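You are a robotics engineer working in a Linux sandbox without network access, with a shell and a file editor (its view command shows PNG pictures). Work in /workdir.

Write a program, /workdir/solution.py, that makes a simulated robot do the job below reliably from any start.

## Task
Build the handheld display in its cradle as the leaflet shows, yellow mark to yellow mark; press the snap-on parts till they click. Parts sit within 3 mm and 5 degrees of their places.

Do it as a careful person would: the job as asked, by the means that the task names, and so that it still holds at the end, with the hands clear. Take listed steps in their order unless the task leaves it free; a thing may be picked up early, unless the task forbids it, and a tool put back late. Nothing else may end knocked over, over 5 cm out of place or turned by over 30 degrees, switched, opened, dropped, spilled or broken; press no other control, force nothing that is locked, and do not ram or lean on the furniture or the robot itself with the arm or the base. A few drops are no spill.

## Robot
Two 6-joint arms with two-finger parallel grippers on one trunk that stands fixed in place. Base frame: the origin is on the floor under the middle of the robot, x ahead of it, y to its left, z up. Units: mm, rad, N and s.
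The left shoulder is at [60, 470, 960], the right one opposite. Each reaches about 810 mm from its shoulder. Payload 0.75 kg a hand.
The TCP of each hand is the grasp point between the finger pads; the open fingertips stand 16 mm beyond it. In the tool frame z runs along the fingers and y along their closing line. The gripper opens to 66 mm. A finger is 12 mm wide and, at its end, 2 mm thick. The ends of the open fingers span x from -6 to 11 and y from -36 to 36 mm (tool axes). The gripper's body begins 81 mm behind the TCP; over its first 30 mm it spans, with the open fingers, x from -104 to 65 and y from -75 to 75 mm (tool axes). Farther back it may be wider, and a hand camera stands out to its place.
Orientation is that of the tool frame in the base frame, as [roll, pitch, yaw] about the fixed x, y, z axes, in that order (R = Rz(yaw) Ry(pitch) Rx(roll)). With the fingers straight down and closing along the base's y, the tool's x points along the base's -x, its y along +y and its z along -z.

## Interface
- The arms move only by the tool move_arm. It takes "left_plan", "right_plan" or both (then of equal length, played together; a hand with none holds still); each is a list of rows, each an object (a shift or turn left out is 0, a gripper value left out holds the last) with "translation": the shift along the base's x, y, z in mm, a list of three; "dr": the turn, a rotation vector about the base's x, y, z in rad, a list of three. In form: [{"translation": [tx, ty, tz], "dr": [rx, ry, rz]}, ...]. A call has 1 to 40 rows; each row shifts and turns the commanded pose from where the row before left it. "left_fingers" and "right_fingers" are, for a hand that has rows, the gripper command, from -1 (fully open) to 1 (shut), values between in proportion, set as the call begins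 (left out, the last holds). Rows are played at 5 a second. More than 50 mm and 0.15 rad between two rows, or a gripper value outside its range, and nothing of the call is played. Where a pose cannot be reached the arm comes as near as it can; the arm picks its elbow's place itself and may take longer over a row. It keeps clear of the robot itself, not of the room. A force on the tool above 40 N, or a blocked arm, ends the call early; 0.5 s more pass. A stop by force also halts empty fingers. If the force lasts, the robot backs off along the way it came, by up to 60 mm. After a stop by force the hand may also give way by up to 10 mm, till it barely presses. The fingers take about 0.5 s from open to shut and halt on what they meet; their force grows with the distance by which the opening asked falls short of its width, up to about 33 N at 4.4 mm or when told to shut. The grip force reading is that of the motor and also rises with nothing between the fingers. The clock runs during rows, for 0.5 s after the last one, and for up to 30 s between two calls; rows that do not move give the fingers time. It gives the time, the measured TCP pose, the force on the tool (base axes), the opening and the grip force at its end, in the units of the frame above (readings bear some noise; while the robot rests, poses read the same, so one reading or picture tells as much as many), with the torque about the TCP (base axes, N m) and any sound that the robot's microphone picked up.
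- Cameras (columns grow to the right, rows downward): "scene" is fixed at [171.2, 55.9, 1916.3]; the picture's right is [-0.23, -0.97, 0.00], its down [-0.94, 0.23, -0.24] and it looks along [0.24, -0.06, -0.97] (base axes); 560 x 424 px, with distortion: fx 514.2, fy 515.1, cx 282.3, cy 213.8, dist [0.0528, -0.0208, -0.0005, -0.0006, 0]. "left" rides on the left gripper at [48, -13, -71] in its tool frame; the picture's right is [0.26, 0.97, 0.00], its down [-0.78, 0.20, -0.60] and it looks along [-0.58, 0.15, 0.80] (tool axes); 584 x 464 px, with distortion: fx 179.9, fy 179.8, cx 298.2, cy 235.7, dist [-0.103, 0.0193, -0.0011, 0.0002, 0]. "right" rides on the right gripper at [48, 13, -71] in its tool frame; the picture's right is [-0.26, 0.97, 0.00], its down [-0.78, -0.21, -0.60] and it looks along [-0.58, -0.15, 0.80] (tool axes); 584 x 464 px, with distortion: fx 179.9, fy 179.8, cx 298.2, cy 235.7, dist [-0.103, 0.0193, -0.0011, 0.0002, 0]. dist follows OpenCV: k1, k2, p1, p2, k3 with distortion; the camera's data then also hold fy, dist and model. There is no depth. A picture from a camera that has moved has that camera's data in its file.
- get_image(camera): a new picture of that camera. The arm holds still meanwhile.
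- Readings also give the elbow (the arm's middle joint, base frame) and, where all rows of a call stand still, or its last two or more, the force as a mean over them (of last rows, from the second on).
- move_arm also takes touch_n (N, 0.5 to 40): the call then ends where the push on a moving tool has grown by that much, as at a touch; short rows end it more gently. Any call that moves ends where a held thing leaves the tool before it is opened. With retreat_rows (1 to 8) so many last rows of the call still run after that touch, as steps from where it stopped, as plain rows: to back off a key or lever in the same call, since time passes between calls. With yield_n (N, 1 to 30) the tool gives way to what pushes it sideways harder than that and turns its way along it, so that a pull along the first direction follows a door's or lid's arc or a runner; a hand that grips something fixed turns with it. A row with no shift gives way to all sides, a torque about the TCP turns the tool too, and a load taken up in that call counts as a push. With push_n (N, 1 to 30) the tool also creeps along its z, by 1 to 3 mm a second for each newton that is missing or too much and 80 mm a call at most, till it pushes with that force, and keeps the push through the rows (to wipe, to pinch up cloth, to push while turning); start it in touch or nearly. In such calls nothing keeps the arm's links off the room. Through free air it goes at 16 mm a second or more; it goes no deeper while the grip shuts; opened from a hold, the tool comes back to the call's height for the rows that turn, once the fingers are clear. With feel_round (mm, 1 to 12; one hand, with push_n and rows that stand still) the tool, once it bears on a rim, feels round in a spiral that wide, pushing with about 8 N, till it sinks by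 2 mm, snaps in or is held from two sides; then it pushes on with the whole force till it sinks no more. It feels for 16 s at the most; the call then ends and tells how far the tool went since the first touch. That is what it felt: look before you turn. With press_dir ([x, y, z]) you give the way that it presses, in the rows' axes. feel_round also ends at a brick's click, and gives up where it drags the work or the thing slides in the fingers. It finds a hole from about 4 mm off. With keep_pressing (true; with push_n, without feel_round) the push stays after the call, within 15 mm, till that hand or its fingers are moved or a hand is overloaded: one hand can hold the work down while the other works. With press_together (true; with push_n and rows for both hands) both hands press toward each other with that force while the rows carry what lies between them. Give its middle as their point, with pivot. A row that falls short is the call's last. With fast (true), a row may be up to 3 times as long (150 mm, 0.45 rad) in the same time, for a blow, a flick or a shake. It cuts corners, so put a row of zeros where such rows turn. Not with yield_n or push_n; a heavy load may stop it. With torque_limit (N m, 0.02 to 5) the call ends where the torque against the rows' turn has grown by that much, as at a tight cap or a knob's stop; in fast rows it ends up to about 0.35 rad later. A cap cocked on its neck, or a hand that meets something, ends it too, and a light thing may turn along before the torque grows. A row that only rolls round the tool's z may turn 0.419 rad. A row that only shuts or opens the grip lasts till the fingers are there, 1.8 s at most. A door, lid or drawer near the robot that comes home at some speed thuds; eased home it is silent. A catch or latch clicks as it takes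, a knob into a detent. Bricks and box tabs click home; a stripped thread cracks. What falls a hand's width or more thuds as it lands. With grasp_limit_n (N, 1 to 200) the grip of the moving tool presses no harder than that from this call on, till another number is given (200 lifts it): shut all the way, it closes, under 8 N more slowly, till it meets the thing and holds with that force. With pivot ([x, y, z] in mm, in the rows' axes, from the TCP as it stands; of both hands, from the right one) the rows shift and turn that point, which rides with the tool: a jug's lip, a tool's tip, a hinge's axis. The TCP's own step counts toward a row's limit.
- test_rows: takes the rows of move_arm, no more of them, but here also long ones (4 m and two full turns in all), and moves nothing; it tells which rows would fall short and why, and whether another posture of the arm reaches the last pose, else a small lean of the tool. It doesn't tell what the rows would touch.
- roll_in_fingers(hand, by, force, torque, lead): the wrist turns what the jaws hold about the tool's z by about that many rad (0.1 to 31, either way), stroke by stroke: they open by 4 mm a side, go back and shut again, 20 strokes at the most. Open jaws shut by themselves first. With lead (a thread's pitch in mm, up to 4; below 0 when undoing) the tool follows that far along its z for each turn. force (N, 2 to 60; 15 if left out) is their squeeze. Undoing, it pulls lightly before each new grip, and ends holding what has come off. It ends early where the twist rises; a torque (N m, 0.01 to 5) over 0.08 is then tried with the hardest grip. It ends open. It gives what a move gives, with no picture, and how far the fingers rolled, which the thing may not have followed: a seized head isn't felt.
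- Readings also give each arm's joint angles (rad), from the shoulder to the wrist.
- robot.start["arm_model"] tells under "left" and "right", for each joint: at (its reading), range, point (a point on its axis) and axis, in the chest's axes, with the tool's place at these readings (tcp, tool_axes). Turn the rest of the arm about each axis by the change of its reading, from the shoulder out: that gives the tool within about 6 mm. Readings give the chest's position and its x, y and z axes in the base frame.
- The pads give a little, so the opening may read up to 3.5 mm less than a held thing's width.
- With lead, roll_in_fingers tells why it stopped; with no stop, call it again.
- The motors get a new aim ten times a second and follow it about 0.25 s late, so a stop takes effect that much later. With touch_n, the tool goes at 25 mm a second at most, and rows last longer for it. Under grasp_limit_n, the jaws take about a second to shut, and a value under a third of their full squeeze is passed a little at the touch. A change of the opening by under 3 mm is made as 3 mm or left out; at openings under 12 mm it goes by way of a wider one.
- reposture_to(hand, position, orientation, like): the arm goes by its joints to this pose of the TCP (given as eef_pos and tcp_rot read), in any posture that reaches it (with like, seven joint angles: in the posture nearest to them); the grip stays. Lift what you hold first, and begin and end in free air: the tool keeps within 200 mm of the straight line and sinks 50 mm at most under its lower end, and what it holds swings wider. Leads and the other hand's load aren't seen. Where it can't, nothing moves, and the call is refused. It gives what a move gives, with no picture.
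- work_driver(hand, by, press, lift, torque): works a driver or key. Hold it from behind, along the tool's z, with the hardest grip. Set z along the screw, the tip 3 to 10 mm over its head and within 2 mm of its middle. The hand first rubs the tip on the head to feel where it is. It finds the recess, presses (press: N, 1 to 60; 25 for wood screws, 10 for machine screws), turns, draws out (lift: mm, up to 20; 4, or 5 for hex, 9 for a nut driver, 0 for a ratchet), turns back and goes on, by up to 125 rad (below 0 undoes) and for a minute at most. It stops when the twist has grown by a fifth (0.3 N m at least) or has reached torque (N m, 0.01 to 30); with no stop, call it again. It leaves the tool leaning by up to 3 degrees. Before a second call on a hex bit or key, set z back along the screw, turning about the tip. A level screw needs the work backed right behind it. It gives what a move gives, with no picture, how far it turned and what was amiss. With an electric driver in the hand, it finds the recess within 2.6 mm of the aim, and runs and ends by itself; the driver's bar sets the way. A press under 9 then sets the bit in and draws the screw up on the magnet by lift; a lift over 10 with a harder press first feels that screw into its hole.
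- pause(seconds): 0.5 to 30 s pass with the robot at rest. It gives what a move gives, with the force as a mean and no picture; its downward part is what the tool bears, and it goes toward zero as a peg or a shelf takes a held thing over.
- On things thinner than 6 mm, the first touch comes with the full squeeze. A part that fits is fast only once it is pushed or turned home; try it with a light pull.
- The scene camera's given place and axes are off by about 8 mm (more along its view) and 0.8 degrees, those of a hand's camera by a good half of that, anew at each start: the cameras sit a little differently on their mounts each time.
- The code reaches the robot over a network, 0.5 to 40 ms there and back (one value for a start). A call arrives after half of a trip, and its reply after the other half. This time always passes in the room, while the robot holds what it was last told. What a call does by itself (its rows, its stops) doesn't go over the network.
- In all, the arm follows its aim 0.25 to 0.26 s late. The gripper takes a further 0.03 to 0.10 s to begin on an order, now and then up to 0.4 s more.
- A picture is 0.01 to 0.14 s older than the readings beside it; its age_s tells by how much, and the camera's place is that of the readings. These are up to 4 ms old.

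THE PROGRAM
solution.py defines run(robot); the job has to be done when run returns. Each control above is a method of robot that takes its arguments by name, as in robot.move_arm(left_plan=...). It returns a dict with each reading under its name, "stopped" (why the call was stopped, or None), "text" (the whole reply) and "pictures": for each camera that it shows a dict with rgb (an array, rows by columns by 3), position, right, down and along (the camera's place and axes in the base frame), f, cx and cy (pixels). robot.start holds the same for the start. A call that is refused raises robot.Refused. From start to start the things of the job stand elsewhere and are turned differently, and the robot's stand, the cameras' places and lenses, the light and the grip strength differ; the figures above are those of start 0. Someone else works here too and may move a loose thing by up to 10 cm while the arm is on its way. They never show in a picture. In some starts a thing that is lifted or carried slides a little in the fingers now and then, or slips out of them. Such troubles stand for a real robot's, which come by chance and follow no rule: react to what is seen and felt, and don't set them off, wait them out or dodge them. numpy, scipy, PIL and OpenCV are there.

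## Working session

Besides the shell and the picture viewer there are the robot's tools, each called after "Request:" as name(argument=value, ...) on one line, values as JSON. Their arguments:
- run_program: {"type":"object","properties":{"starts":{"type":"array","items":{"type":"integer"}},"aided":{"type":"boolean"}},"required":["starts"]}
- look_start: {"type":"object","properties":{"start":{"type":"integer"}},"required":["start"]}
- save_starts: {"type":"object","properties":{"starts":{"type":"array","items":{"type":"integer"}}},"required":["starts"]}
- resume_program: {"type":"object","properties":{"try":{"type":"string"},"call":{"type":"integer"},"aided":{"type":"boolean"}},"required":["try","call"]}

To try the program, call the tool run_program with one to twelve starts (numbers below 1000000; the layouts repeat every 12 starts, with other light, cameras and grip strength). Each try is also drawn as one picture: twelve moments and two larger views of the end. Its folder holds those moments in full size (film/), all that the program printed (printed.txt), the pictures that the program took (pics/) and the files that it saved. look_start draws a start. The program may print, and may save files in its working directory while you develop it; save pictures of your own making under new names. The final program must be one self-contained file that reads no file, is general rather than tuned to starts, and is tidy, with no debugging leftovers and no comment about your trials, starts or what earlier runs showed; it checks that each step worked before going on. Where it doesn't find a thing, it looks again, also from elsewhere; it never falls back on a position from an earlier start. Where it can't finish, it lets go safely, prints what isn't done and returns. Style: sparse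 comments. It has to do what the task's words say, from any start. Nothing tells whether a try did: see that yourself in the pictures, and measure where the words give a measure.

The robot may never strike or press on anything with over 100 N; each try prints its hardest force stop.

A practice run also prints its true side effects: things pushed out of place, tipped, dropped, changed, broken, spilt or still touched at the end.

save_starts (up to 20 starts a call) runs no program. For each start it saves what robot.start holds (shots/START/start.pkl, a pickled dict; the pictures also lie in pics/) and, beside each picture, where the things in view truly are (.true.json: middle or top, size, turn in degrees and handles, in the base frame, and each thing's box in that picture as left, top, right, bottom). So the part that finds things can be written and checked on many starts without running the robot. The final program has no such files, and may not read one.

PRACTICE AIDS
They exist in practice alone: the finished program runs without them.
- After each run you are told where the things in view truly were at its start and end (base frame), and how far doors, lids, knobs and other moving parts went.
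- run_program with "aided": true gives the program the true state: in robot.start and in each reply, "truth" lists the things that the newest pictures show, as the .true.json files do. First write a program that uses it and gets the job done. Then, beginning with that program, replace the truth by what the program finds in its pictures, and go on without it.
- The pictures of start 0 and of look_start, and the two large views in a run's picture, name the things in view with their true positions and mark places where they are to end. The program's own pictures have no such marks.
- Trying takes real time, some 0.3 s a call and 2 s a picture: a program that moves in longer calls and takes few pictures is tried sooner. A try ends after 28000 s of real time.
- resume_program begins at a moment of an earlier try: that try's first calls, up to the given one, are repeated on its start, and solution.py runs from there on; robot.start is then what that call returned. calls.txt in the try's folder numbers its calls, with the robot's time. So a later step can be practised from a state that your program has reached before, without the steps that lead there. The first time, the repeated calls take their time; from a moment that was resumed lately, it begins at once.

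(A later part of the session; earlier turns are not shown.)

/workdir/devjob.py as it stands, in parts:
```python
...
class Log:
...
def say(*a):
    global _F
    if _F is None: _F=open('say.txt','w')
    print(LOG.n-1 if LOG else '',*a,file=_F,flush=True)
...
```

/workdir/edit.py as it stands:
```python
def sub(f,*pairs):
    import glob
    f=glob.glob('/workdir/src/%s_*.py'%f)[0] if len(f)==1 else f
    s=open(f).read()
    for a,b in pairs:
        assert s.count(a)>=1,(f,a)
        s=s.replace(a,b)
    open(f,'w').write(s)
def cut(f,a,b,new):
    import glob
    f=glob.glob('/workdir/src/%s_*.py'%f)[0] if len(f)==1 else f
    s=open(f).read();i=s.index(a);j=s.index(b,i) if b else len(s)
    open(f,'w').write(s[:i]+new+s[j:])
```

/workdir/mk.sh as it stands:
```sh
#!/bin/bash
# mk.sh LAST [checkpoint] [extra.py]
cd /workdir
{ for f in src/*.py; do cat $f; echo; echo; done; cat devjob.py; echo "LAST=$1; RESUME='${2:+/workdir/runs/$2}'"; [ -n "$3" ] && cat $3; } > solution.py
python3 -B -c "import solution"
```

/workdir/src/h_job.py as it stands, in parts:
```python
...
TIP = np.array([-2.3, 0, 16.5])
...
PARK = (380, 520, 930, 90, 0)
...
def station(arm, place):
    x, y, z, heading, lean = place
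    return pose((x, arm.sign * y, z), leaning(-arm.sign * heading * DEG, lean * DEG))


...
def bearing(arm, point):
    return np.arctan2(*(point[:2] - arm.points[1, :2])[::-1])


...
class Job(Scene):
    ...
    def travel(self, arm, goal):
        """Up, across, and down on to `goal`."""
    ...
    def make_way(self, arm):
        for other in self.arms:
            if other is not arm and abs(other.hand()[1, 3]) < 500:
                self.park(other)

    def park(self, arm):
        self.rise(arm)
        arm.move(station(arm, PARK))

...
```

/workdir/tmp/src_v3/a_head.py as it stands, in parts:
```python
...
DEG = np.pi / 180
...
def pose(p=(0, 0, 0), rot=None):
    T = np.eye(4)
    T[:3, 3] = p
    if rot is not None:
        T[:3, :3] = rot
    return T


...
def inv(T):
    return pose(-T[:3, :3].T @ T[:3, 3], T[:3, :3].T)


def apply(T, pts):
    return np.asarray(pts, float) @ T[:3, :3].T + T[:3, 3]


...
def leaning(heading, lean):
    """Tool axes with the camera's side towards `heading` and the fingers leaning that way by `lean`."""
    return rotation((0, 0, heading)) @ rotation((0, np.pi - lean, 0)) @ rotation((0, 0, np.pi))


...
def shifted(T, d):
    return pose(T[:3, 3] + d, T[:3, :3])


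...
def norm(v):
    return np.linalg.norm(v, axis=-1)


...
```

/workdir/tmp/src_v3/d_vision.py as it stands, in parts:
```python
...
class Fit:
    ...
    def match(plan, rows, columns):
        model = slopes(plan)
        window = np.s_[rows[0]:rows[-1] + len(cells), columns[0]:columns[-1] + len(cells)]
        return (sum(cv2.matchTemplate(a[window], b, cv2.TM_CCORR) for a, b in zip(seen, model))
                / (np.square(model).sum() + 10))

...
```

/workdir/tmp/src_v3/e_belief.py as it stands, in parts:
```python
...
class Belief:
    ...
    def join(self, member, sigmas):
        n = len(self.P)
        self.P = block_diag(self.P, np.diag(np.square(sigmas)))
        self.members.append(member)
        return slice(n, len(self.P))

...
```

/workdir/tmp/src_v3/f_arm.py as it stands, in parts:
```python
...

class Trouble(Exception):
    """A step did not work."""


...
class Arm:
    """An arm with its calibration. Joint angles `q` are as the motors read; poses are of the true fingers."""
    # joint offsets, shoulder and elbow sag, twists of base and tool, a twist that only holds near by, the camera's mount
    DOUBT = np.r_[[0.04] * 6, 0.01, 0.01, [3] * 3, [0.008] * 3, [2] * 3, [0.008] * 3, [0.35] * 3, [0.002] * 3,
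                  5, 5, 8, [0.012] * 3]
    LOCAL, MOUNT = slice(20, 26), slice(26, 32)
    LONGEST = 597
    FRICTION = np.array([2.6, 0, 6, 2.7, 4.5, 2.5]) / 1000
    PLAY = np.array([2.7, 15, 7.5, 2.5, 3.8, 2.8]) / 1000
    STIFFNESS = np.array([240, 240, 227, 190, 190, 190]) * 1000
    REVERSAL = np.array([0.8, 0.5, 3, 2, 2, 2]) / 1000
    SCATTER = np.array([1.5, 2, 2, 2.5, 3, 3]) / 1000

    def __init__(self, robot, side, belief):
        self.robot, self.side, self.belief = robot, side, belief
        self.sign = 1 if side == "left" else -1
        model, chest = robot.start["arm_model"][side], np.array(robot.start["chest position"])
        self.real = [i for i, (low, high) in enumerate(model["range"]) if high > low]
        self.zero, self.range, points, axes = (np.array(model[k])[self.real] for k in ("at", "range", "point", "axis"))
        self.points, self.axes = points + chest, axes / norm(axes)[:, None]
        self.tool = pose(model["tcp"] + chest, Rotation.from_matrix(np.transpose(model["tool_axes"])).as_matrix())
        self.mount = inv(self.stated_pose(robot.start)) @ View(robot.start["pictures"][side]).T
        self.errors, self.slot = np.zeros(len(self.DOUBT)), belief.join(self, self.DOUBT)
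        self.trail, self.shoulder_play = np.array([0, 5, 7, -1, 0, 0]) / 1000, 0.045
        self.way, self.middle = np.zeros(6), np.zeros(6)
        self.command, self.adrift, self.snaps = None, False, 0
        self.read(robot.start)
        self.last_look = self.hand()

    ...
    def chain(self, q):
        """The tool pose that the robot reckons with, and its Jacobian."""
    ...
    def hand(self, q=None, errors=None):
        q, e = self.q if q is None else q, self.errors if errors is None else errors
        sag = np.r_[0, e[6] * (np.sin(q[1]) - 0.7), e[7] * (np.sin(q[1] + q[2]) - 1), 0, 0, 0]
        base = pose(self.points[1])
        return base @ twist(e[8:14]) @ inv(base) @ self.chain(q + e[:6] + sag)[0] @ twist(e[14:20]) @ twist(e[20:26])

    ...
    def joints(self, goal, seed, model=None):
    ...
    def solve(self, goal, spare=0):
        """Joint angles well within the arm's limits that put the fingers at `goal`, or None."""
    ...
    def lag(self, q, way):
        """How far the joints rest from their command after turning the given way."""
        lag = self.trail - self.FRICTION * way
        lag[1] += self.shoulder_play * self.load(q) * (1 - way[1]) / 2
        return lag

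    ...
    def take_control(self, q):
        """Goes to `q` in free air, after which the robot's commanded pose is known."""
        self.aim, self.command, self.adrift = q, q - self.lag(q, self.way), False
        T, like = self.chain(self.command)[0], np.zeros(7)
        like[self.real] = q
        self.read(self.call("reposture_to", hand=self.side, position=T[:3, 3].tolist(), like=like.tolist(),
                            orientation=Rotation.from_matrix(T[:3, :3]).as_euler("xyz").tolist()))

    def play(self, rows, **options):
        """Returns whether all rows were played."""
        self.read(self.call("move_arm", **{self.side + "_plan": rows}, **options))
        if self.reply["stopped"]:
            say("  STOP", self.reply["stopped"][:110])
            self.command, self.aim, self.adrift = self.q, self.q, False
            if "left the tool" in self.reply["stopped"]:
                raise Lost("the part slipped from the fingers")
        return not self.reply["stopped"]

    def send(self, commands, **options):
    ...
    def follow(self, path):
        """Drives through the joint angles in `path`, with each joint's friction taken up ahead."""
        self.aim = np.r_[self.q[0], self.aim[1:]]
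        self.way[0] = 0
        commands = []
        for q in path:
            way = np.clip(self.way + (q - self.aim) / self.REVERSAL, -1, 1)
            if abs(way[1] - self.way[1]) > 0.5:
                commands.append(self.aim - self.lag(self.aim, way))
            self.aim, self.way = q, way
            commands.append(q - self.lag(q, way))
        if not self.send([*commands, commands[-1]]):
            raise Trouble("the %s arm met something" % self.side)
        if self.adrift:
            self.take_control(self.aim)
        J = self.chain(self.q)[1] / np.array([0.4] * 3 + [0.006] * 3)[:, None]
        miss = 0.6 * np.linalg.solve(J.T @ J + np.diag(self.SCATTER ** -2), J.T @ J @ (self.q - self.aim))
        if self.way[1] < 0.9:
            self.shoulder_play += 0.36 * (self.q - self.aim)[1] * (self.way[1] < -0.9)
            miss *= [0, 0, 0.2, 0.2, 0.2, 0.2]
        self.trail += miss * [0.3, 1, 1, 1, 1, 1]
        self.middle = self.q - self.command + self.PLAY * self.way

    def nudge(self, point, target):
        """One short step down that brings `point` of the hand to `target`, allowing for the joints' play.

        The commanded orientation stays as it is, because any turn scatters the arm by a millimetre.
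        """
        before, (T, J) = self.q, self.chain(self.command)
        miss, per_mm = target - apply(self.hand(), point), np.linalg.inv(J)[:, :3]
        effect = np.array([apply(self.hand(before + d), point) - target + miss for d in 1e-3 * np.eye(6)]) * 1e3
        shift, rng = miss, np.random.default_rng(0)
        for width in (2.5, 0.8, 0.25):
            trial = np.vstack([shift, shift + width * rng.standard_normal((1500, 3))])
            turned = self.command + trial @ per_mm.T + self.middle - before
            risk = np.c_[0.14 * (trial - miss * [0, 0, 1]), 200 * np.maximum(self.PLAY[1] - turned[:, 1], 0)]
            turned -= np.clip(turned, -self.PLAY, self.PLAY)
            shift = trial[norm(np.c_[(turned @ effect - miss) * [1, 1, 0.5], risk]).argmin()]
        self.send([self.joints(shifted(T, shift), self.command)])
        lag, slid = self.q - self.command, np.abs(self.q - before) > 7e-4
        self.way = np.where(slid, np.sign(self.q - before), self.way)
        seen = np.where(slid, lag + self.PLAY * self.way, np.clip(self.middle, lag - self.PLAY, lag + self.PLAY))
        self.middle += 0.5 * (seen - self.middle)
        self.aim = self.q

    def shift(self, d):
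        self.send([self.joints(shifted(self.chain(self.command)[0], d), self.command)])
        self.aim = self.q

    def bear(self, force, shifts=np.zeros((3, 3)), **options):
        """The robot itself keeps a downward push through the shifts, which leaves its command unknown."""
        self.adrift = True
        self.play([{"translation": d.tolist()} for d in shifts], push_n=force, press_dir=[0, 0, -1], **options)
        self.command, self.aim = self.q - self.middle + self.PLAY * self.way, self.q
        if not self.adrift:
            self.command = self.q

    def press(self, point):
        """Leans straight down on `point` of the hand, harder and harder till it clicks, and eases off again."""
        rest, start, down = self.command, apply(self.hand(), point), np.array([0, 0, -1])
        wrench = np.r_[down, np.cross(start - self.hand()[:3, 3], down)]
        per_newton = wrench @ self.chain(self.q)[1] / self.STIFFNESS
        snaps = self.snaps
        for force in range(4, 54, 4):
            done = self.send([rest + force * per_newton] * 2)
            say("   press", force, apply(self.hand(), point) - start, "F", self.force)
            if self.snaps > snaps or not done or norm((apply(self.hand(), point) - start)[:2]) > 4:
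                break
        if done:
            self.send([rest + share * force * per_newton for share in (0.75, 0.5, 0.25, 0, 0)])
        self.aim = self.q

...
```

```bash
cd /workdir && cat show.py | head -20; for r in 025 026 027; do python3 t32.py $r 'red cap,yellow cap,green cap,knob' | cut -c1-200; done; python3 show.py 027_start122 790 960 'see' 2>/dev/null | cut -c1-110 | sed -n 1,150p | grep -v "^.*gripped" | awk 'NR>14' | head -120
```

```text
# show.py run [from to] [filter-out regex]: say.txt merged with truth of selected things
import sys,re
from lib import *
d=glob.glob('/workdir/runs/'+sys.argv[1]+'*')[0]
lo,hi=(int(sys.argv[2]),int(sys.argv[3])) if len(sys.argv)>3 else (0,99999)
skip=sys.argv[4] if len(sys.argv)>4 else 'see (cradle|shell)'
names=sys.argv[5].split(',') if len(sys.argv)>5 else []
T={e[0]:e[4].get('truth',[]) for e in loadlog(d)} if names else {}
last=None
for l in open(d+'/say.txt'):
    m=re.match(r'\d+',l)
    if not m: print(l.rstrip());continue
    n=int(m.group())
    if lo<=n<=hi and not re.search(skip,l):
        t=' | '.join('%s %s y%d t%d'%(t['name'].split()[-1][:5],' '.join('%d'%c for c in t['centre']),t.get('yaw',0),t.get('tilt',0)) for t in T.get(n,[]) if any(k in t['name'] for k in names))
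        print(re.sub(r'\[ ','[',re.sub(' +',' ',l.rstrip())),('  >> '+t) if t!=last and t else '');last=t
122 790 red cap: SNAP felt 2.5 2. -3.1 down 1.4 -0.3 -1.5 left T -0. -0. 0. >> 516,-37,793 t0
122 839 yellow cap: SNAP felt 2.5 1.9 -3.9 down 0.7 0.1 -2.4 left T 0. 0. -0. >> 500,-37,793 t0
122 883 green cap: SNAP felt 2.8 2.3 -1.4 down 3.3 1.5 -1.4 left T -0.1 0.1 -0. >> 485,-36,793 t0
122 927 knob: felt -1.3 0.3 0.4 down -0. 1.4 0.4 left T -0.1 -0.5 0.7 touch 6.9 SNAP SNAP left T 0.1 -0. 0.1
124 801 red cap: felt 6.7 6.7 -1.1 down 9.1 -2.4 -1. left T 0.3 1.1 -0.1 >> 523,-30,795 t34 touch 0.6 left F 0. 0. 0. >> 523,-30,795 t33 touch -5.9 left F 0. 0. 0. >> 602,-47,746 t95 !!the red cap doe
124 881 red cap: !!the red cap is not in the fingers >> 602,-47,746 t95 !!no grip on the tipped red cap is within reach >> 602,-47,746 t95 !!no grip on the tipped red cap is within reach >> 602,-47,74
127 785 red cap: SNAP felt 1.2 0.4 -1.6 down 0.9 -0.8 -1.6 left T -0.1 0.1 0. >> 517,-36,793 t0
127 826 yellow cap: SNAP felt 1.4 -0.1 -1.1 down 1.4 -0.4 -1.1 left T 0. 0. -0. >> 501,-36,793 t0
127 869 green cap: SNAP felt 1.9 0.6 -1.8 down 2. 0.1 -1.8 left T -0.1 0.1 -0. >> 485,-36,793 t0
127 912 knob: felt 3.5 10.3 0.6 down 10.9 -0.6 0.6 left T -2.9 0.2 -0.1 >> 502,-55,799 t47 touch 8. left T -1. 0.2 -0.3 >> 502,-57,799 t41 touch 8.6 left T -0.6 0.6 -0.3 >> 503,-58,799 t39 !!the knob 
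127 983 knob: felt 5.9 7.8 -8. down 5.3 -0.8 -6.9 left F 0. 0. -0. >> 504,-55,797 t88 touch 3. left F 0. 0. 0. >> 510,-53,797 t90 touch 1.8 left F 0. -0. 0. >> 507,-53,797 t88 !!the knob does not clic
127 1059 knob: felt -0.2 1.3 -2.2 down 1.2 0.6 -2.2 left F 0. 0. -0. >> 496,-51,797 t90 touch -0.7 left F 0. -0. 0. >> 496,-50,797 t90 touch -1.6 left F 0. 0. 0. >> 493,-51,797 t87 !!the knob does not
127 1127 knob: felt -3.8 -0.7 -2.6 down -1.6 3.5 -2.6 left F 0. 0. -0. >> 499,-54,797 t84 touch 2.9 left T -1.3 0.4 -0.5 >> 502,-52,797 t90 touch 5.7 left F 0. -0. 0. >> 505,-53,797 t90 !!the knob doe
127 1202 knob: felt -2.6 1.2 -2.1 down 0.5 2.8 -2.1 left F 0. -0. 0. >> 496,-51,797 t90 touch 0.4 left F 0. -0. -0. >> 455,-28,843 t73 touch 0.3 left F 0. 0. -0. >> 451,-34,824 t74 !!the knob does not
127 1287 knob: !!the fingers do not get down beside the knob >> 474,-48,806 t76 !!the right arm met something
818 nudge [0.4 -0.4 15.1] F [1.3 2.2 3.8] 
819 nudge [-0.6 -0.8 10.7] F [-2.8 -2.7 2. ] 
820 nudge [-0.9 -0.9 7.3] F [-0.7 -1.4 3.5] 
821 nudge [-0.7 -1. 5.6] F [-3.1 -2.5 3.3] 
822 nudge [-0.3 -0.5 5.7] F [1. 0.3 2.3] 
823 nudge [-0.3 -0.3 3.8] F [0.2 0.2 3. ] 
824 nudge [-0.3 -0.4 1.1] F [-0.8 -0.7 3.2] 
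825 nudge [-0.2 -0.2 1.1] F [-1. -1.8 4.9] 
826 nudge [0. 0.3 1. ] F [1.5 1.5 4.1] 
827 nudge [0. 0.3 0.9] F [0.2 -0.4 5.3] 
828 nudge [0. 0.4 0.9] F [-0.1 -1.2 6.1] 
829 nudge [0.2 0.5 0.9] F [-0.1 -1.7 5.3] 
830 nudge [0.4 0.6 0.9] F [2.4 0.6 6.7] 
831 nudge [0.8 0.7 0.7] F [2.2 0.8 6.6] 
832 nudge [0.9 0.7 0.6] F [4.2 2. 8.7] 
833 TEXT ['heard: snap'] 
833 STOP stopped in row 3 (right hand): it sank and bears again, or is held from two sides; the commanded pose
833 felt [2.5 2. -3.1] 
834 down [1.4 -0.3 -1.5 -11.9 -17.2 -12.6] 
839 left True [-0. -0. 0. 0. -0. 0.] 
839 CHECKPOINT 15 
839 yellow cap right [30. 45. 105.] 
846 nudge [2.2 1.7 21. ] F [-0.3 0.9 2.9] 
847 nudge [-2.4 0.5 13.1] F [5.8 0.9 1.8] 
848 nudge [-3.4 0.4 7.6] F [-12.6 -1.4 3.3] 
849 nudge [-2.1 -0.3 3.4] F [-11.8 -1.5 3.3] 
850 nudge [0.4 -0.3 2.3] F [-12.9 -1.9 2.3] 
851 nudge [0.4 -0.4 -0.2] F [-11.7 -1.6 3.4] 
864 hover [-0.2 0.5 14.6 -16.1 -9.4 3.5] 
864 nudge [-0.3 0.4 14.6] F [1.1 2.1 3.9] 
865 nudge [0.4 -0.2 11.9] F [0.5 2.4 3.1] 
866 nudge [0. -0.4 9. ] F [1.5 2.4 2.9] 
867 nudge [-0.1 -0.7 4.8] F [0.5 1. 2.6] 
868 nudge [-0. -0.7 1.8] F [0.4 1. 3.7] 
869 nudge [0.5 -0.4 0.9] F [1.8 2.5 3.7] 
870 nudge [0.6 -0.3 0.9] F [1.3 1. 4.1] 
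871 nudge [0.5 -0.3 0.9] F [0.5 0.4 5. ] 
872 nudge [0.5 -0.3 0.8] F [0.3 0.3 5.5] 
873 nudge [0.5 -0.2 0.8] F [1.2 -0.6 6.5] 
874 nudge [0.4 -0.1 0.8] F [0.7 -0.3 6.4] 
875 nudge [0.4 -0.1 0.7] F [2.8 3.5 6.7] 
876 nudge [0.5 0.1 0.7] F [2. 2.8 8.5] 
877 TEXT ['heard: snap'] 
877 STOP stopped in row 3 (right hand): it sank and bears again, or is held from two sides; the commanded pose
877 felt [2.5 1.9 -3.9] 
878 down [0.7 0.1 -2.4 0.1 -35.7 -5.1] 
883 left True [0. 0. -0. -0. 0. -0.] 
883 CHECKPOINT 16 
883 green cap right [30. 45. 105.] 
891 nudge [-0.9 1.1 17.5] F [-8.7 -0.9 2.5] 
892 nudge [-0.3 0.6 14.3] F [-13.4 -0.5 2.5] 
893 nudge [-0.3 0.6 11.5] F [-12.1 -0.2 2.7] 
894 nudge [-0.4 -0.5 8.9] F [-12.3 0.5 3.1] 
895 nudge [-0.1 -0.9 5.7] F [-12.7 0. 3.5] 
896 nudge [1. -0.9 4.1] F [-9.3 -0.4 3.5] 
897 nudge [1.5 0.2 2.5] F [-9.1 -1.2 3.8] 
898 nudge [1.5 0.3 0.7] F [-7.6 -1.2 4.3] 
899 nudge [1.1 0.5 -0.8] F [-10.1 -0.2 3.3] 
912 hover [-0.3 -0.5 14.2 0.7 -3.1 10.4] 
912 nudge [-0.2 -0.6 14.2] F [0.1 0.8 2.8] 
913 nudge [0.1 0.3 12.7] F [0.5 2. 2.9] 
914 nudge [-0.1 0.3 10.4] F [2.1 2.9 2.7] 
915 nudge [-0.2 -0. 8.3] F [0.9 3.9 3.2] 
916 nudge [-0.3 -0. 5.6] F [0.7 0.5 3.2] 
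917 nudge [-0.3 -0.1 2.7] F [1.1 0.1 2.5] 
918 nudge [-0.1 0.5 1.1] F [-0.4 0.1 4.4] 
919 nudge [0. 0.6 1. ] F [0.3 -0.4 4.4] 
920 nudge [0.2 0.8 1.1] F [0.6 0.9 6. ] 
921 nudge [0.5 1. 0.9] F [1.3 3.3 6.5] 
922 TEXT ['heard: snap'] 
922 STOP stopped in row 3 (right hand): it sank and bears again, or is held from two sides; the commanded pose
922 felt [2.8 2.3 -1.4] 
922 down [3.3 1.5 -1.4 14.5 -34.6 6.9] 
927 left True [-0.1 0.1 -0. -0. -0. -0. ] 
927 CHECKPOINT 17 
927 knob right [30. 30. 165.] 
935 nudge [-0.2 1.9 20.6] F [-5.5 -0.1 2.3] 
936 nudge [-1. 0.5 16.1] F [-11.8 0.5 3.3] 
937 nudge [-1. 0.2 12.7] F [-11.6 -0.6 2.4] 
938 nudge [-0.1 -0.3 9.3] F [-10.8 -0.1 3.5] 
939 nudge [0.3 -0.6 6.1] F [-11.8 0.7 3.8] 
940 nudge [0.4 -0.7 2.6] F [-11.4 0.6 3.2] 
941 nudge [1. -1.5 1.4] F [-7.4 0.6 4.6] 
942 nudge [1.3 -1.4 1.4] F [-6.6 0. 2.3] 
943 nudge [1.5 -0.1 1.6] F [-5.7 -0.7 2.2] 
944 nudge [1.6 0. 1.2] F [-9.3 0.3 2.7] 
945 nudge [1.7 -0.1 1.2] F [-8.9 -0.3 3.2] 
946 nudge [1.9 -0.4 0.5] F [-5.8 -0.4 3.2] 
947 nudge [1.9 -0.5 -0. ] F [-4.5 0.5 3.2] 
959 hover [-0.7 -1. 18.7 14.8 1.7 -1. ] 
959 nudge [0.8 -0.9 18.7] F [1. 0.1 2.9] 
960 nudge [0.2 -0.5 15.7] F [1.5 0. 2.9] 
```

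```bash
cd /workdir && cat > t36.py <<'E'
# the last nudges before each 'down', per kind
import sys,re,glob
kinds=sys.argv[2].split(',')
for d in sorted(sum((glob.glob('runs/'+r+'*') for r in sys.argv[1].split(',')),[])):
    cur=None;seq=None
    for l in open(d+'/say.txt'):
        l=re.sub(r'\[ ','[',re.sub(' +',' ',l.strip()));m=re.match(r'(\d+) (.*)',l)
        if not m: continue
        n,t=int(m[1]),m[2]
        k=re.match(r'([a-z ]+) (left|right) \[',t)
        if k: cur=k[1]
        v=[float(x) for x in re.findall(r'-?\d+\.?\d*',t)]
        if t.startswith('hover'): seq=[];h=v
        elif t.startswith('nudge') and seq is not None:
            if v[2]<float(sys.argv[3]): seq.append('%.1f(%.1f,%.1f)%d'%(v[2],v[0],v[1],round(v[5])))
        elif t.startswith(('down','felt')) and seq is not None:
            if cur in kinds: print(d[5:8],d[-3:],n,cur[:6],'tilt %d %d|'%(h[3],h[4]),' '.join(seq[:9]),'|',t[:28])
            seq=None
E
python3 t36.py 027 'red cap,yellow cap,green cap,knob' 11 | cut -c1-220;  python3 t36.py 026,027 'spacer' 17 | cut -c1-200
```

```text
027 122 833 red ca tilt -10 -1| 10.7(-0.6,-0.8)2 7.3(-0.9,-0.9)4 5.6(-0.7,-1.0)3 5.7(-0.3,-0.5)2 3.8(-0.3,-0.3)3 1.1(-0.3,-0.4)3 1.1(-0.2,-0.2)5 1.0(0.0,0.3)4 0.9(0.0,0.3)5 | felt [2.5 2. -3.1]
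027 122 877 yellow tilt -16 -9| 9.0(0.0,-0.4)3 4.8(-0.1,-0.7)3 1.8(-0.0,-0.7)4 0.9(0.5,-0.4)4 0.9(0.6,-0.3)4 0.9(0.5,-0.3)5 0.8(0.5,-0.3)6 0.8(0.5,-0.2)6 0.8(0.4,-0.1)6 | felt [2.5 1.9 -3.9]
027 122 922 green  tilt 0 -3| 10.4(-0.1,0.3)3 8.3(-0.2,-0.0)3 5.6(-0.3,-0.0)3 2.7(-0.3,-0.1)2 1.1(-0.1,0.5)4 1.0(0.0,0.6)4 1.1(0.2,0.8)6 0.9(0.5,1.0)6 | felt [2.8 2.3 -1.4]
027 122 970 knob tilt 14 1| 9.1(-0.3,0.1)3 6.5(-0.3,0.1)3 3.5(-0.4,0.0)3 1.2(-0.2,0.0)3 1.0(-0.0,0.3)4 0.9(0.0,0.4)6 0.9(0.1,0.4)8 | felt [-1.3 0.3 0.4]
027 124 835 red ca tilt -8 0| 10.6(-0.1,-1.3)3 7.0(-1.4,-0.9)2 6.8(0.4,0.7)2 7.2(0.8,1.2)2 6.0(1.4,1.5)2 5.6(2.1,2.2)2 4.5(3.0,3.4)7 | felt [6.7 6.7 -1.1]
027 127 821 red ca tilt -9 5| 10.3(-0.7,0.0)3 7.7(-1.3,0.2)3 6.9(-0.5,-1.1)3 5.6(-0.5,-0.9)3 5.2(-1.0,-0.5)2 4.6(-0.9,-0.6)3 2.0(-0.8,-0.4)2 0.5(-0.9,-0.2)4 0.5(-0.7,-0.5)2 | felt [1.2 0.4 -1.6]
027 127 864 yellow tilt -20 -9| 8.1(-0.2,0.0)2 5.0(-0.1,-0.1)1 2.5(0.1,-0.1)4 1.0(0.4,-0.1)3 0.8(0.4,-0.1)5 0.7(0.5,-0.1)5 0.7(0.5,0.0)6 | felt [1.4 -0.1 -1.1]
027 127 907 green  tilt 3 -1| 9.7(0.1,0.1)3 6.4(-0.4,-0.3)2 3.7(-0.0,0.0)3 1.2(0.1,-0.1)3 1.1(0.1,-0.0)5 1.0(0.4,0.3)5 0.9(0.5,0.3)6 | felt [1.9 0.6 -1.8]
027 127 948 knob tilt 20 3| 10.8(0.6,0.1)2 10.5(0.7,0.4)3 10.1(0.8,0.4)3 9.3(1.1,0.1)2 8.9(1.5,-0.3)2 7.8(3.4,1.4)9 | felt [3.5 10.3 0.6]
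027 127 1018 knob tilt -6 1| 9.7(-1.5,0.1)3 9.7(-0.2,-0.1)1 7.2(0.6,0.2)2 4.9(0.4,-0.0)3 1.9(0.4,0.1)2 0.4(0.7,-0.0)3 | felt [5.9 7.8 -8. ]
027 127 1093 knob tilt 0 -4| 10.6(-0.3,-1.0)3 9.8(-1.6,1.1)2 9.8(-0.5,-0.1)3 8.4(-0.2,-0.0)3 6.4(-0.4,0.5)2 3.4(-0.4,-0.1)3 0.3(-0.3,-0.2)4 | felt [-0.2 1.3 -2.2]
027 127 1163 knob tilt -6 -3| 10.9(0.1,0.1)3 7.3(-0.3,-0.3)3 4.8(0.1,0.3)3 0.9(-0.8,-0.5)3 0.9(-0.3,0.1)3 0.6(-0.5,-0.1)3 0.4(-0.6,-0.1)2 0.2(-0.6,0.3)4 | felt [-3.8 -0.7 -2.6]
027 127 1235 knob tilt -2 -1| 10.5(-0.2,-0.1)2 7.6(-0.3,-0.1)2 5.3(-0.4,0.3)2 2.0(-0.1,0.4)2 0.0(-0.4,0.4)3 | felt [-2.6 1.2 -2.1]
027 120 232 spacer tilt -2 5| 16.3(-0.7,0.7)2 15.2(-0.3,0.7)2 15.1(-0.1,0.8)2 13.7(0.1,1.1)1 12.3(0.1,1.0)2 11.4(-0.0,1.0)4 11.2(0.1,1.2)5 11.1(0.3,1.5)5 11.2(0.4,1.9)6 | felt [0.5 1. 9.2]
027 120 275 spacer tilt -8 -3| 16.3(-1.2,-0.6)4 13.2(-1.9,-0.7)2 12.7(1.0,2.8)2 12.8(2.0,3.9)3 12.1(2.5,5.0)6 11.6(2.9,5.6)7 | felt [6.4 7.1 8.2]
027 121 228 spacer tilt -6 -3| 14.6(-0.3,0.1)3 11.8(-0.4,-0.0)3 8.8(-0.5,0.1)2 3.7(-1.1,-0.7)3 1.8(-0.8,-0.2)2 -1.2(-1.3,-0.5)2 | down [-0.8 1.1 5.8 -5.4 -0.3
027 121 272 spacer tilt -5 2| 16.6(-0.4,-0.3)2 15.5(0.5,0.6)1 15.6(0.6,0.9)2 14.3(0.4,0.8)2 14.3(0.5,0.9)3 13.1(0.3,0.6)1 12.2(0.7,1.0)2 8.8(0.2,0.5)3 4.8(0.0,-0.1)3 | down [0.9 -0.4 6.4 -4.1 10.1
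027 121 315 spacer tilt -1 -7| 16.9(-0.5,0.2)3 15.1(-0.3,0.3)3 13.0(-0.6,0.0)3 10.1(-0.6,0.2)3 6.9(-0.9,0.3)3 4.0(-0.8,-0.0)3 1.0(-0.8,0.1)2 0.7(-0.6,-0.1)2 0.4(-0.9,-0.4)2 | down [0. -0.2 6.1 5. 1.8 
027 121 359 spacer tilt -1 -6| 13.9(-0.7,-0.3)2 13.4(-1.0,-0.3)3 11.5(-0.1,-0.0)3 9.1(-0.1,-0.1)2 6.3(-0.2,-0.3)2 2.1(-0.2,-0.1)3 -0.1(-0.1,-0.2)4 | down [-0.2 0. 6.9 7.2 6.8 -2
027 122 252 spacer tilt 1 8| 16.2(0.8,0.8)3 15.7(0.7,0.5)2 15.3(0.6,0.6)2 14.9(0.1,0.7)3 11.8(-0.9,-0.3)2 9.9(-0.5,-0.5)4 7.5(-0.8,-0.2)3 5.1(-0.9,0.2)3 1.0(-0.7,-0.7)2 | down [-1.2 0.5 6. -2.9 1.5 2
027 122 298 spacer tilt -7 5| 16.3(-0.8,-0.4)1 15.3(-1.0,-0.4)4 12.6(-1.1,-0.8)3 11.5(-0.7,0.2)2 9.8(-0.4,0.5)2 7.1(-0.5,0.6)3 3.7(-0.3,-0.3)2 0.5(0.0,-0.1)2 0.4(0.1,-0.0)3 | down [0. -0.1 7.4 -6.3 11
027 122 341 spacer tilt 0 -1| 15.6(0.4,0.1)3 13.9(0.8,0.7)2 12.4(0.4,0.5)2 10.8(0.8,0.6)3 8.8(1.0,0.4)3 6.7(1.1,0.5)2 3.3(1.2,0.3)3 -0.6(0.8,-0.1)3 | down [0.1 -0.8 6.4 9.3 9.7 4
027 122 384 spacer tilt 1 -4| 16.1(-1.9,0.1)2 13.9(-1.2,-0.1)2 13.8(0.1,-0.6)2 12.9(0.6,-0.7)1 11.4(1.2,0.4)4 9.0(0.5,0.8)3 5.9(0.5,0.8)3 2.8(0.3,0.8)3 -0.1(0.6,0.6)2 | down [0.8 -0.4 6.9 9.4 7.5 2
027 123 332 spacer tilt -3 0| 15.6(1.4,0.7)1 15.6(1.5,0.9)2 14.9(1.4,1.0)2 14.8(0.3,2.2)2 13.6(1.2,1.6)3 12.6(2.1,1.1)3 12.5(2.4,1.2)5 12.6(2.6,1.8)6 12.5(3.2,2.6)5 | felt [-0.4 -0.8 3.9]
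027 123 383 spacer tilt -12 1| 15.1(0.9,0.4)2 15.1(0.9,0.4)2 14.6(1.0,0.3)2 14.6(1.0,0.3)2 13.5(1.3,0.1)3 10.3(0.2,0.6)2 7.3(0.1,0.5)2 7.2(0.3,0.8)4 6.7(0.4,0.8)4 | down [0.8 -0.3 7.2 -8. 13.2 
027 123 428 spacer tilt -4 -3| 15.8(-0.6,0.1)3 13.7(-0.9,-0.2)2 13.4(-0.6,-0.2)2 11.3(-1.1,-0.2)3 6.9(-1.4,-0.4)1 4.3(-0.7,0.1)3 1.6(0.4,-0.1)3 -0.1(0.3,-0.1)3 | down [0. -0.3 6.9 2.8 7.5 -4
027 123 472 spacer tilt -3 -5| 16.0(0.0,-0.1)2 12.9(0.7,-0.5)1 11.8(0.9,-0.5)2 10.0(1.5,-0.2)3 5.8(0.5,-0.9)3 3.7(0.6,0.4)4 1.8(0.8,0.5)2 1.1(1.3,0.5)3 0.4(1.2,0.6)4 | down [0.8 -1. 7.4 -0. 5.3 -1
027 124 271 spacer tilt 1 0| 15.2(-0.4,0.0)2 14.9(0.2,0.8)3 14.6(0.1,0.8)3 14.4(0.1,0.8)3 12.7(-0.3,0.3)2 10.9(-0.7,-0.2)3 8.0(-0.7,-0.3)2 5.4(1.3,1.0)2 1.7(1.2,1.2)3 | down [0.6 -0.8 6.1 14. 10.3 
027 124 313 spacer tilt -10 6| 16.2(0.1,-1.2)2 14.7(0.8,-0.8)3 14.8(0.5,0.0)2 13.5(-0.4,1.1)2 9.9(-0.5,0.1)2 5.9(-0.8,-0.4)2 2.9(-0.7,-0.6)2 0.2(-0.1,0.2)3 | down [0.1 0.2 7.2 -6.9 19.4 
027 124 358 spacer tilt 0 5| 14.5(-0.6,0.1)3 14.5(-0.5,0.2)2 11.3(0.2,0.8)4 10.0(0.7,0.8)2 7.7(0.5,1.2)3 5.6(0.8,0.9)4 3.5(1.3,0.5)2 -1.0(0.1,-0.3)2 | down [-0.3 -0.2 6. 0.2 1.6 6
027 124 402 spacer tilt -3 1| 16.3(-1.5,0.2)1 14.4(-0.9,0.4)3 13.9(0.4,0.0)2 11.1(0.0,-0.1)1 8.5(0.7,0.3)2 5.2(0.6,0.1)3 2.0(0.6,0.0)3 -0.0(1.0,0.1)5 | down [0.4 -0.9 7. 8.7 13. 1.
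027 125 253 spacer tilt -2 1| 13.5(0.2,-0.6)3 13.8(0.9,0.1)2 13.7(1.3,0.3)3 13.5(1.8,0.1)2 13.4(2.0,1.2)3 13.2(2.0,1.4)4 13.1(2.0,1.5)6 | felt [-1.1 -1.8 8.6]
027 125 295 spacer tilt -7 2| 16.5(1.0,0.7)2 14.3(1.5,1.0)3 13.3(1.5,1.1)2 13.3(1.7,1.2)3 13.2(1.7,1.3)5 13.3(3.1,2.3)4 | felt [-0.4 0.1 9.8]
027 125 340 spacer tilt 11 1| 16.4(0.6,0.1)3 15.4(1.1,0.4)3 14.9(1.1,0.4)3 13.4(0.9,0.4)3 11.5(1.1,0.6)4 11.6(1.1,1.1)5 6.2(-0.0,-1.0)1 3.7(0.1,-1.1)3 0.4(-0.3,-0.9)4 | down [-1. 0.1 7.4 9.8 -1.6 -
027 125 384 spacer tilt 9 0| 14.4(-0.6,0.4)4 13.1(-0.6,0.1)3 10.2(-0.2,0.2)2 8.0(0.2,0.4)3 7.1(1.3,0.4)3 4.3(1.4,0.3)3 1.6(1.2,0.4)3 0.1(1.4,-0.2)3 | down [0.2 -1.4 7.1 15.3 6.4 
027 126 342 spacer tilt -6 3| 13.9(-1.2,-0.0)3 12.4(-1.0,0.1)2 9.1(-0.2,-0.8)2 9.2(0.2,-0.3)3 6.0(-0.2,-0.8)2 2.0(0.2,-0.3)3 -1.2(0.9,-0.2)4 | down [-0. -0.9 5.8 4.8 17.3 
027 126 389 spacer tilt -11 5| 15.7(-1.0,-0.3)3 14.0(-1.3,-0.6)3 12.1(-1.3,0.1)2 8.4(-0.0,-0.2)1 5.8(0.7,0.4)2 2.7(1.2,0.4)3 0.5(0.8,0.4)3 0.4(0.9,0.5)4 0.3(0.9,0.5)4 | down [0.9 -0.6 7.3 -6.7 19.2
027 126 429 spacer tilt 0 0| 16.8(0.8,-0.1)2 14.9(0.4,-0.2)3 11.8(0.7,-0.3)3 11.6(0.8,0.0)6 11.7(1.1,0.5)7 | felt [0.8 1.2 12.4]
027 126 472 spacer tilt 0 3| 16.1(0.8,0.5)2 14.7(0.9,0.3)3 15.0(1.4,0.9)3 13.5(1.4,0.7)2 13.7(2.2,0.9)2 12.8(3.2,2.0)8 | felt [0.5 0.8 4.2]
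027 127 275 spacer tilt 1 1| 13.9(-1.2,-1.1)2 14.7(0.8,0.7)2 14.6(1.3,0.7)1 16.5(1.5,0.3)2 12.3(1.0,-0.5)3 12.2(1.3,0.3)3 12.3(1.4,1.3)6 | felt [0.9 5.1 14.8]
027 127 319 spacer tilt -8 8| 16.1(1.5,0.4)3 15.7(2.0,0.8)2 15.6(2.1,0.8)3 15.8(2.8,1.2)2 12.6(2.5,0.2)2 12.7(1.2,2.2)3 12.6(1.9,2.8)3 12.6(2.0,2.9)4 | felt [0.5 0.1 6.5]
027 127 362 spacer tilt 3 -2| 14.2(-0.9,-1.0)2 13.1(-1.2,-1.4)3 9.4(-0.7,-0.6)3 7.0(0.2,0.0)3 4.6(-0.3,0.0)3 1.8(0.5,-0.3)3 -0.2(0.3,-0.2)3 | down [-0.1 -0.3 6.8 14.4 10.
027 127 405 spacer tilt 3 1| 15.2(-0.6,0.1)4 12.3(0.4,0.1)3 9.1(0.4,-0.8)2 7.4(1.0,-0.4)3 4.7(0.9,-0.2)4 3.7(1.0,-0.2)4 1.2(1.2,-0.2)4 0.0(1.0,-0.3)5 | down [0. -1.1 7.1 11.2 8. 4.
```

```bash
cd /workdir && cp -r src tmp/src_v3b && cat > e1.py <<'E'
from edit import *
sub('f',
("    PLAY = np.array([2.7, 15, 7.5, 2.5, 3.8, 2.8]) / 1000\n","    PLAY = np.array([2.7, 24, 7.4, 2, 3.9, 3.4]) / 1000\n    CREEP = np.array([0.11, 0, 0.08, 0.16, 0.2, 0.09])\n"),
("self.way, self.middle = np.zeros(6), np.zeros(6)","self.way, self.strain = np.zeros(6), np.zeros(6)"),
("            self.command, self.aim, self.adrift = self.q, self.q, False\n","            self.lose_control()\n"),
("        self.middle = self.q - self.command + self.PLAY * self.way\n","        self.strain = self.PLAY * self.way\n        self.sense(0.42)\n"),
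("    def play(self, rows, **options):",'''    def lose_control(self):
        self.aim, self.command, self.adrift = self.q, self.q - self.lag(self.q, self.way), True

    def sense(self, trust):
        """The force reading shows how far the shoulder and the elbow have taken up their play."""
        shoulder, elbow = -self.force @ self.chain(self.q)[1][:3, 1:3] / self.STIFFNESS[1:3]
        self.strain[2] += trust * (elbow + 0.0025 - self.strain[2])
        if shoulder < -0.005:
            self.strain[1] = min(self.strain[1], self.PLAY[1] + shoulder)

    def play(self, rows, **options):'''))
cut('f','    def nudge(','    def press(','''    def nudge(self, point, target):
        """One short step down that brings `point` of the hand to `target`, allowing for the joints' play.

        The commanded orientation stays as it is, because any turn scatters the arm by a millimetre.
        """
        before, command, (T, J) = self.q, self.command, self.chain(self.command)
        miss, per_mm = target - apply(self.hand(), point), np.linalg.inv(J)[:, :3]
        effect = np.array([apply(self.hand(before + d), point) - target + miss for d in 1e-3 * np.eye(6)]) * 1e3
        shift, rng = miss, np.random.default_rng(0)
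        for width in (4, 1.2, 0.3):
            trial = np.vstack([shift, shift + width * rng.standard_normal((1500, 3))])
            strain = self.strain + trial @ per_mm.T
            turned = 0.78 * (strain - np.clip(strain, -self.PLAY, self.PLAY)) + self.CREEP * strain
            risk = np.c_[0.12 * (trial - miss * [0, 0, 1]), SLK * np.maximum(self.PLAY[1] - strain[:, 1], 0)]
            shift = trial[norm(np.c_[(turned @ effect - miss) * [1, 1, 0.5], risk]).argmin()]
        self.send([self.joints(shifted(T, shift), command)])
        turned = self.q - before
        limit, slid = self.PLAY + 0.12 * np.abs(turned), np.minimum(np.abs(turned) / 0.0025, 1)
        self.strain = np.clip(self.strain + self.command - command - turned, -limit, limit)
        self.strain += 0.66 * slid * (np.sign(turned) * limit - self.strain)
        self.sense(0.22)
        self.aim, self.way = self.q, np.where(slid > 0.3, np.sign(turned), self.way)

    def shift(self, d):
        self.send([self.joints(shifted(self.chain(self.command)[0], d), self.command)])
        self.aim = self.q

    def bear(self, force, shifts=np.zeros((3, 3))):
        """The robot itself keeps a downward push through the shifts, which leaves its command unknown."""
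        self.play([{"translation": d.tolist()} for d in shifts], push_n=force, press_dir=[0, 0, -1])
        self.lose_control()

''')
sub('f',("class Trouble(Exception):","SLK = 80\n\n\nclass Trouble(Exception):"))
E
python3 e1.py && cat > exp14.py <<'E'
def run(robot):
    global LOG,SLK
    LOG=robot=Log(robot);job=Job(robot);rng=np.random.default_rng()
    for arm in job.arms: arm.take_control(arm.solve(station(arm, PARK)))
    for arm in job.arms:
        job.make_way(arm)
        for rep in range(6):
          for slope in (0,0.15,0.3,-0.2):
            p=np.array([500+rng.uniform(-15,15),rng.uniform(-70,50) if arm.sign<0 else 10,790.])
            hd=bearing(arm,p)-arm.sign*rng.uniform(15,45)*DEG
            if arm.sign>0: hd=-90*DEG
            G=pose(p,leaning(hd,31*DEG))@pose(-TIP);out=np.r_[np.cos(bearing(arm,p)),np.sin(bearing(arm,p)),0]
            at=lambda h:np.array([0,0,h])-slope*max(h-1,0)*out
            job.travel(arm,shifted(G,(-60,0,50)))
            try:
                for h in (30,12): job.travel(arm,shifted(G,at(h)+np.r_[rng.normal(0,.5,2),0]))
            except Trouble: continue
            rec=[];waits=0
            for _ in range(20):
                miss=apply(arm.hand(),TIP)-p;h=miss[2]
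                rec.append([miss@out,miss@np.cross((0,0,1),out),h,arm.force@out,arm.force[2],*(arm.strain[1:3]*1e3)])
                if h<-2.5: break
                drop=min(2.8,max(.45*h,1.3))
                if 0.3<h<2.2 and norm(miss[:2])>.6 and waits<3: drop,waits=.3,waits+1
                arm.nudge(TIP,p+at(h-drop))
            REC.append((arm.side,slope,np.array(rec)));_pk.dump(REC,open('rec.pkl','wb'))
        job.park(arm)
REC=[]
E
./mk.sh 0 "" exp14.py
```

```text
(no output)
```

Request:
run_program(starts=[108,109,110,111])

```text
start 108: the program ran to its end; ended at 810 s after 683 calls; force stops 0; side effects: none; picture: runs/028_start108/film.png
truly, at the start (base frame, mm): back shell middle [356.0, -126.0, 752.0], turned -111.0 degrees; round speaker middle [441.0, -402.0, 745.0], turned -122.0 degrees; white spacer middle [631.0, -244.0, 752.0], turned -87.0 degrees; white spacer middle [634.0, -296.0, 752.0], turned -87.0 degrees; white spacer middle [636.0, -348.0, 752.0], turned -87.0 degrees; white spacer middle [639.0, -400.0, 752.0], turned -87.0 degrees; circuit board middle [342.0, 342.0, 771.0], turned -100.0 degrees; light guide middle [434.0, 365.0, 758.0], turned -105.0 degrees; diffuser middle [414.0, 275.0, 757.0], turned -102.0 degrees; black screen middle [395.0, 185.0, 758.0], turned -99.0 degrees; battery middle [372.0, -347.0, 745.0], turned -84.0 degrees; backlight frame middle [311.0, 200.0, 763.0], turned -102.0 degrees; steel bezel middle [497.0, 257.0, 756.0], turned -102.0 degrees; front cover middle [475.0, -222.0, 751.0], turned -102.0 degrees; red key cap middle [681.0, -241.0, 752.0], turned -87.0 degrees; yellow key cap middle [684.0, -293.0, 752.0], turned -87.0 degrees
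truly, at the end (base frame, mm): back shell middle [356.0, -126.0, 752.0], turned -111.0 degrees; round speaker middle [441.0, -402.0, 745.0], turned -122.0 degrees; circuit board middle [342.0, 342.0, 771.0], turned -100.0 degrees; light guide middle [434.0, 365.0, 758.0], turned -105.0 degrees; diffuser middle [414.0, 275.0, 757.0], turned -102.0 degrees; black screen middle [395.0, 185.0, 758.0], turned -99.0 degrees; battery middle [372.0, -347.0, 745.0], turned -84.0 degrees; backlight frame middle [311.0, 200.0, 763.0], turned -102.0 degrees; steel bezel middle [497.0, 257.0, 756.0], turned -102.0 degrees; front cover middle [475.0, -222.0, 751.0], turned -102.0 degrees; black wheel cap middle [689.0, -397.0, 754.0], turned -87.0 degrees; panel holder middle [414.0, 275.0, 748.0], turned -102.0 degrees; tare key middle [409.0, -852.0, 791.0], slid to -0.0 (shut 0.0, open 2.0); peg holder middle [660.0, -320.0, 745.0], turned -87.0 degrees; bench scale middle [335.0, -910.0, 778.0], turned 90.0 degrees
truly, parts that move: tare key slides from 0 (shut) to 2 (open) mm: -0 at the start, -0 to -0 on the way, -0 at the end

start 109: the program ran to its end; ended at 783 s after 643 calls; force stops 0; side effects: none; picture: runs/028_start109/film.png
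truly, at the start (base frame, mm): back shell middle [367.0, -188.0, 752.0], turned -75.0 degrees; round speaker middle [514.0, -385.0, 745.0], turned -105.0 degrees; white spacer middle [628.0, -217.0, 752.0], turned -86.0 degrees; white spacer middle [631.0, -269.0, 752.0], turned -86.0 degrees; white spacer middle [634.0, -320.0, 752.0], turned -86.0 degrees; white spacer middle [637.0, -372.0, 752.0], turned -86.0 degrees; circuit board middle [401.0, 339.0, 771.0], turned -74.0 degrees; light guide middle [474.0, 400.0, 758.0], turned -79.0 degrees; diffuser middle [496.0, 311.0, 757.0], turned -76.0 degrees; black screen middle [518.0, 221.0, 758.0], turned -73.0 degrees; battery middle [462.0, -358.0, 745.0], turned -94.0 degrees; backlight frame middle [436.0, 198.0, 763.0], turned -76.0 degrees; steel bezel middle [578.0, 331.0, 756.0], turned -76.0 degrees; front cover middle [525.0, -208.0, 751.0], turned -97.0 degrees; red key cap middle [677.0, -213.0, 752.0], turned -86.0 degrees; yellow key cap middle [681.0, -265.0, 752.0], turned -86.0 degrees
truly, at the end (base frame, mm): back shell middle [367.0, -188.0, 752.0], turned -75.0 degrees; round speaker middle [514.0, -385.0, 745.0], turned -105.0 degrees; white spacer middle [628.0, -217.0, 752.0], turned -86.0 degrees; white spacer middle [631.0, -269.0, 752.0], turned -86.0 degrees; white spacer middle [634.0, -320.0, 752.0], turned -86.0 degrees; white spacer middle [637.0, -372.0, 752.0], turned -86.0 degrees; circuit board middle [401.0, 339.0, 771.0], turned -74.0 degrees; light guide middle [474.0, 400.0, 758.0], turned -79.0 degrees; diffuser middle [496.0, 311.0, 757.0], turned -76.0 degrees; black screen middle [518.0, 221.0, 758.0], turned -73.0 degrees; battery middle [462.0, -358.0, 745.0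], turned -94.0 degrees; backlight frame middle [436.0, 198.0, 763.0], turned -76.0 degrees; steel bezel middle [578.0, 331.0, 756.0], turned -76.0 degrees; front cover middle [525.0, -208.0, 751.0], turned -97.0 degrees; red key cap middle [677.0, -213.0, 752.0], turned -86.0 degrees; yellow key cap middle [681.0, -265.0, 752.0], turned -86.0 degrees

start 110: the program ran to its end; ended at 787 s after 643 calls; force stops 0; side effects: none; picture: runs/028_start110/film.png
truly, at the start (base frame, mm): back shell middle [398.0, -260.0, 752.0], turned -73.0 degrees; round speaker middle [557.0, -339.0, 745.0], turned -88.0 degrees; white spacer middle [611.0, -257.0, 752.0], turned -87.0 degrees; white spacer middle [614.0, -309.0, 752.0], turned -87.0 degrees; white spacer middle [617.0, -361.0, 752.0], turned -87.0 degrees; white spacer middle [619.0, -413.0, 752.0], turned -87.0 degrees; circuit board middle [398.0, 345.0, 771.0], turned -71.0 degrees; light guide middle [467.0, 410.0, 758.0], turned -76.0 degrees; diffuser middle [494.0, 322.0, 757.0], turned -73.0 degrees; black screen middle [520.0, 233.0, 758.0], turned -70.0 degrees; battery middle [456.0, -430.0, 745.0], turned -109.0 degrees; backlight frame middle [439.0, 206.0, 763.0], turned -73.0 degrees; steel bezel middle [575.0, 346.0, 756.0], turned -73.0 degrees; front cover middle [517.0, -217.0, 751.0], turned -70.0 degrees; red key cap middle [661.0, -255.0, 752.0], turned -87.0 degrees; yellow key cap middle [664.0, -307.0, 752.0], turned -87.0 degrees
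truly, at the end (base frame, mm): back shell middle [398.0, -260.0, 752.0], turned -73.0 degrees; white spacer middle [611.0, -257.0, 752.0], turned -87.0 degrees; white spacer middle [614.0, -309.0, 752.0], turned -87.0 degrees; circuit board middle [398.0, 345.0, 771.0], turned -71.0 degrees; light guide middle [467.0, 410.0, 758.0], turned -76.0 degrees; diffuser middle [494.0, 322.0, 757.0], turned -73.0 degrees; black screen middle [520.0, 233.0, 758.0], turned -70.0 degrees; battery middle [456.0, -430.0, 745.0], turned -109.0 degrees; backlight frame middle [439.0, 206.0, 763.0], turned -73.0 degrees; steel bezel middle [575.0, 346.0, 756.0], turned -73.0 degrees; front cover middle [517.0, -217.0, 751.0], turned -70.0 degrees; red key cap middle [661.0, -255.0, 752.0], turned -87.0 degrees; yellow key cap middle [664.0, -307.0, 752.0], turned -87.0 degrees; green key cap middle [666.0, -359.0, 752.0], turned -87.0 degrees; black wheel cap middle [669.0, -411.0, 754.0], turned -87.0 degrees; panel holder middle [494.0, 322.0, 748.0], turned -73.0 degrees

start 111: the program ran to its end; ended at 819 s after 694 calls; force stops 0; side effects: none; picture: runs/028_start111/film.png
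truly, at the start (base frame, mm): back shell middle [368.0, -240.0, 752.0], turned -99.0 degrees; round speaker middle [489.0, -441.0, 745.0], turned -77.0 degrees; white spacer middle [614.0, -240.0, 752.0], turned -89.0 degrees; white spacer middle [615.0, -292.0, 752.0], turned -89.0 degrees; white spacer middle [616.0, -344.0, 752.0], turned -89.0 degrees; white spacer middle [617.0, -396.0, 752.0], turned -89.0 degrees; circuit board middle [440.0, 408.0, 771.0], turned -109.0 degrees; light guide middle [534.0, 417.0, 758.0], turned -114.0 degrees; diffuser middle [502.0, 331.0, 757.0], turned -111.0 degrees; black screen middle [470.0, 245.0, 758.0], turned -108.0 degrees; battery middle [378.0, -370.0, 745.0], turned -73.0 degrees; backlight frame middle [389.0, 272.0, 763.0], turned -111.0 degrees; steel bezel middle [582.0, 301.0, 756.0], turned -111.0 degrees; front cover middle [519.0, -223.0, 751.0], turned -104.0 degrees; red key cap middle [664.0, -239.0, 752.0], turned -89.0 degrees; yellow key cap middle [665.0, -291.0, 752.0], turned -89.0 degrees
truly, at the end (base frame, mm): back shell middle [368.0, -240.0, 752.0], turned -99.0 degrees; round speaker middle [489.0, -441.0, 745.0], turned -77.0 degrees; white spacer middle [614.0, -240.0, 752.0], turned -89.0 degrees; white spacer middle [615.0, -292.0, 752.0], turned -89.0 degrees; white spacer middle [616.0, -344.0, 752.0], turned -89.0 degrees; white spacer middle [617.0, -396.0, 752.0], turned -89.0 degrees; circuit board middle [440.0, 408.0, 771.0], turned -109.0 degrees; light guide middle [534.0, 417.0, 758.0], turned -114.0 degrees; diffuser middle [502.0, 331.0, 757.0], turned -111.0 degrees; black screen middle [470.0, 245.0, 758.0], turned -108.0 degrees; battery middle [378.0, -370.0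, 745.0], turned -73.0 degrees; backlight frame middle [389.0, 272.0, 763.0], turned -111.0 degrees; steel bezel middle [582.0, 301.0, 756.0], turned -111.0 degrees; front cover middle [519.0, -223.0, 751.0], turned -104.0 degrees; red key cap middle [664.0, -239.0, 752.0], turned -89.0 degrees; yellow key cap middle [665.0, -291.0, 752.0], turned -89.0 degrees
```

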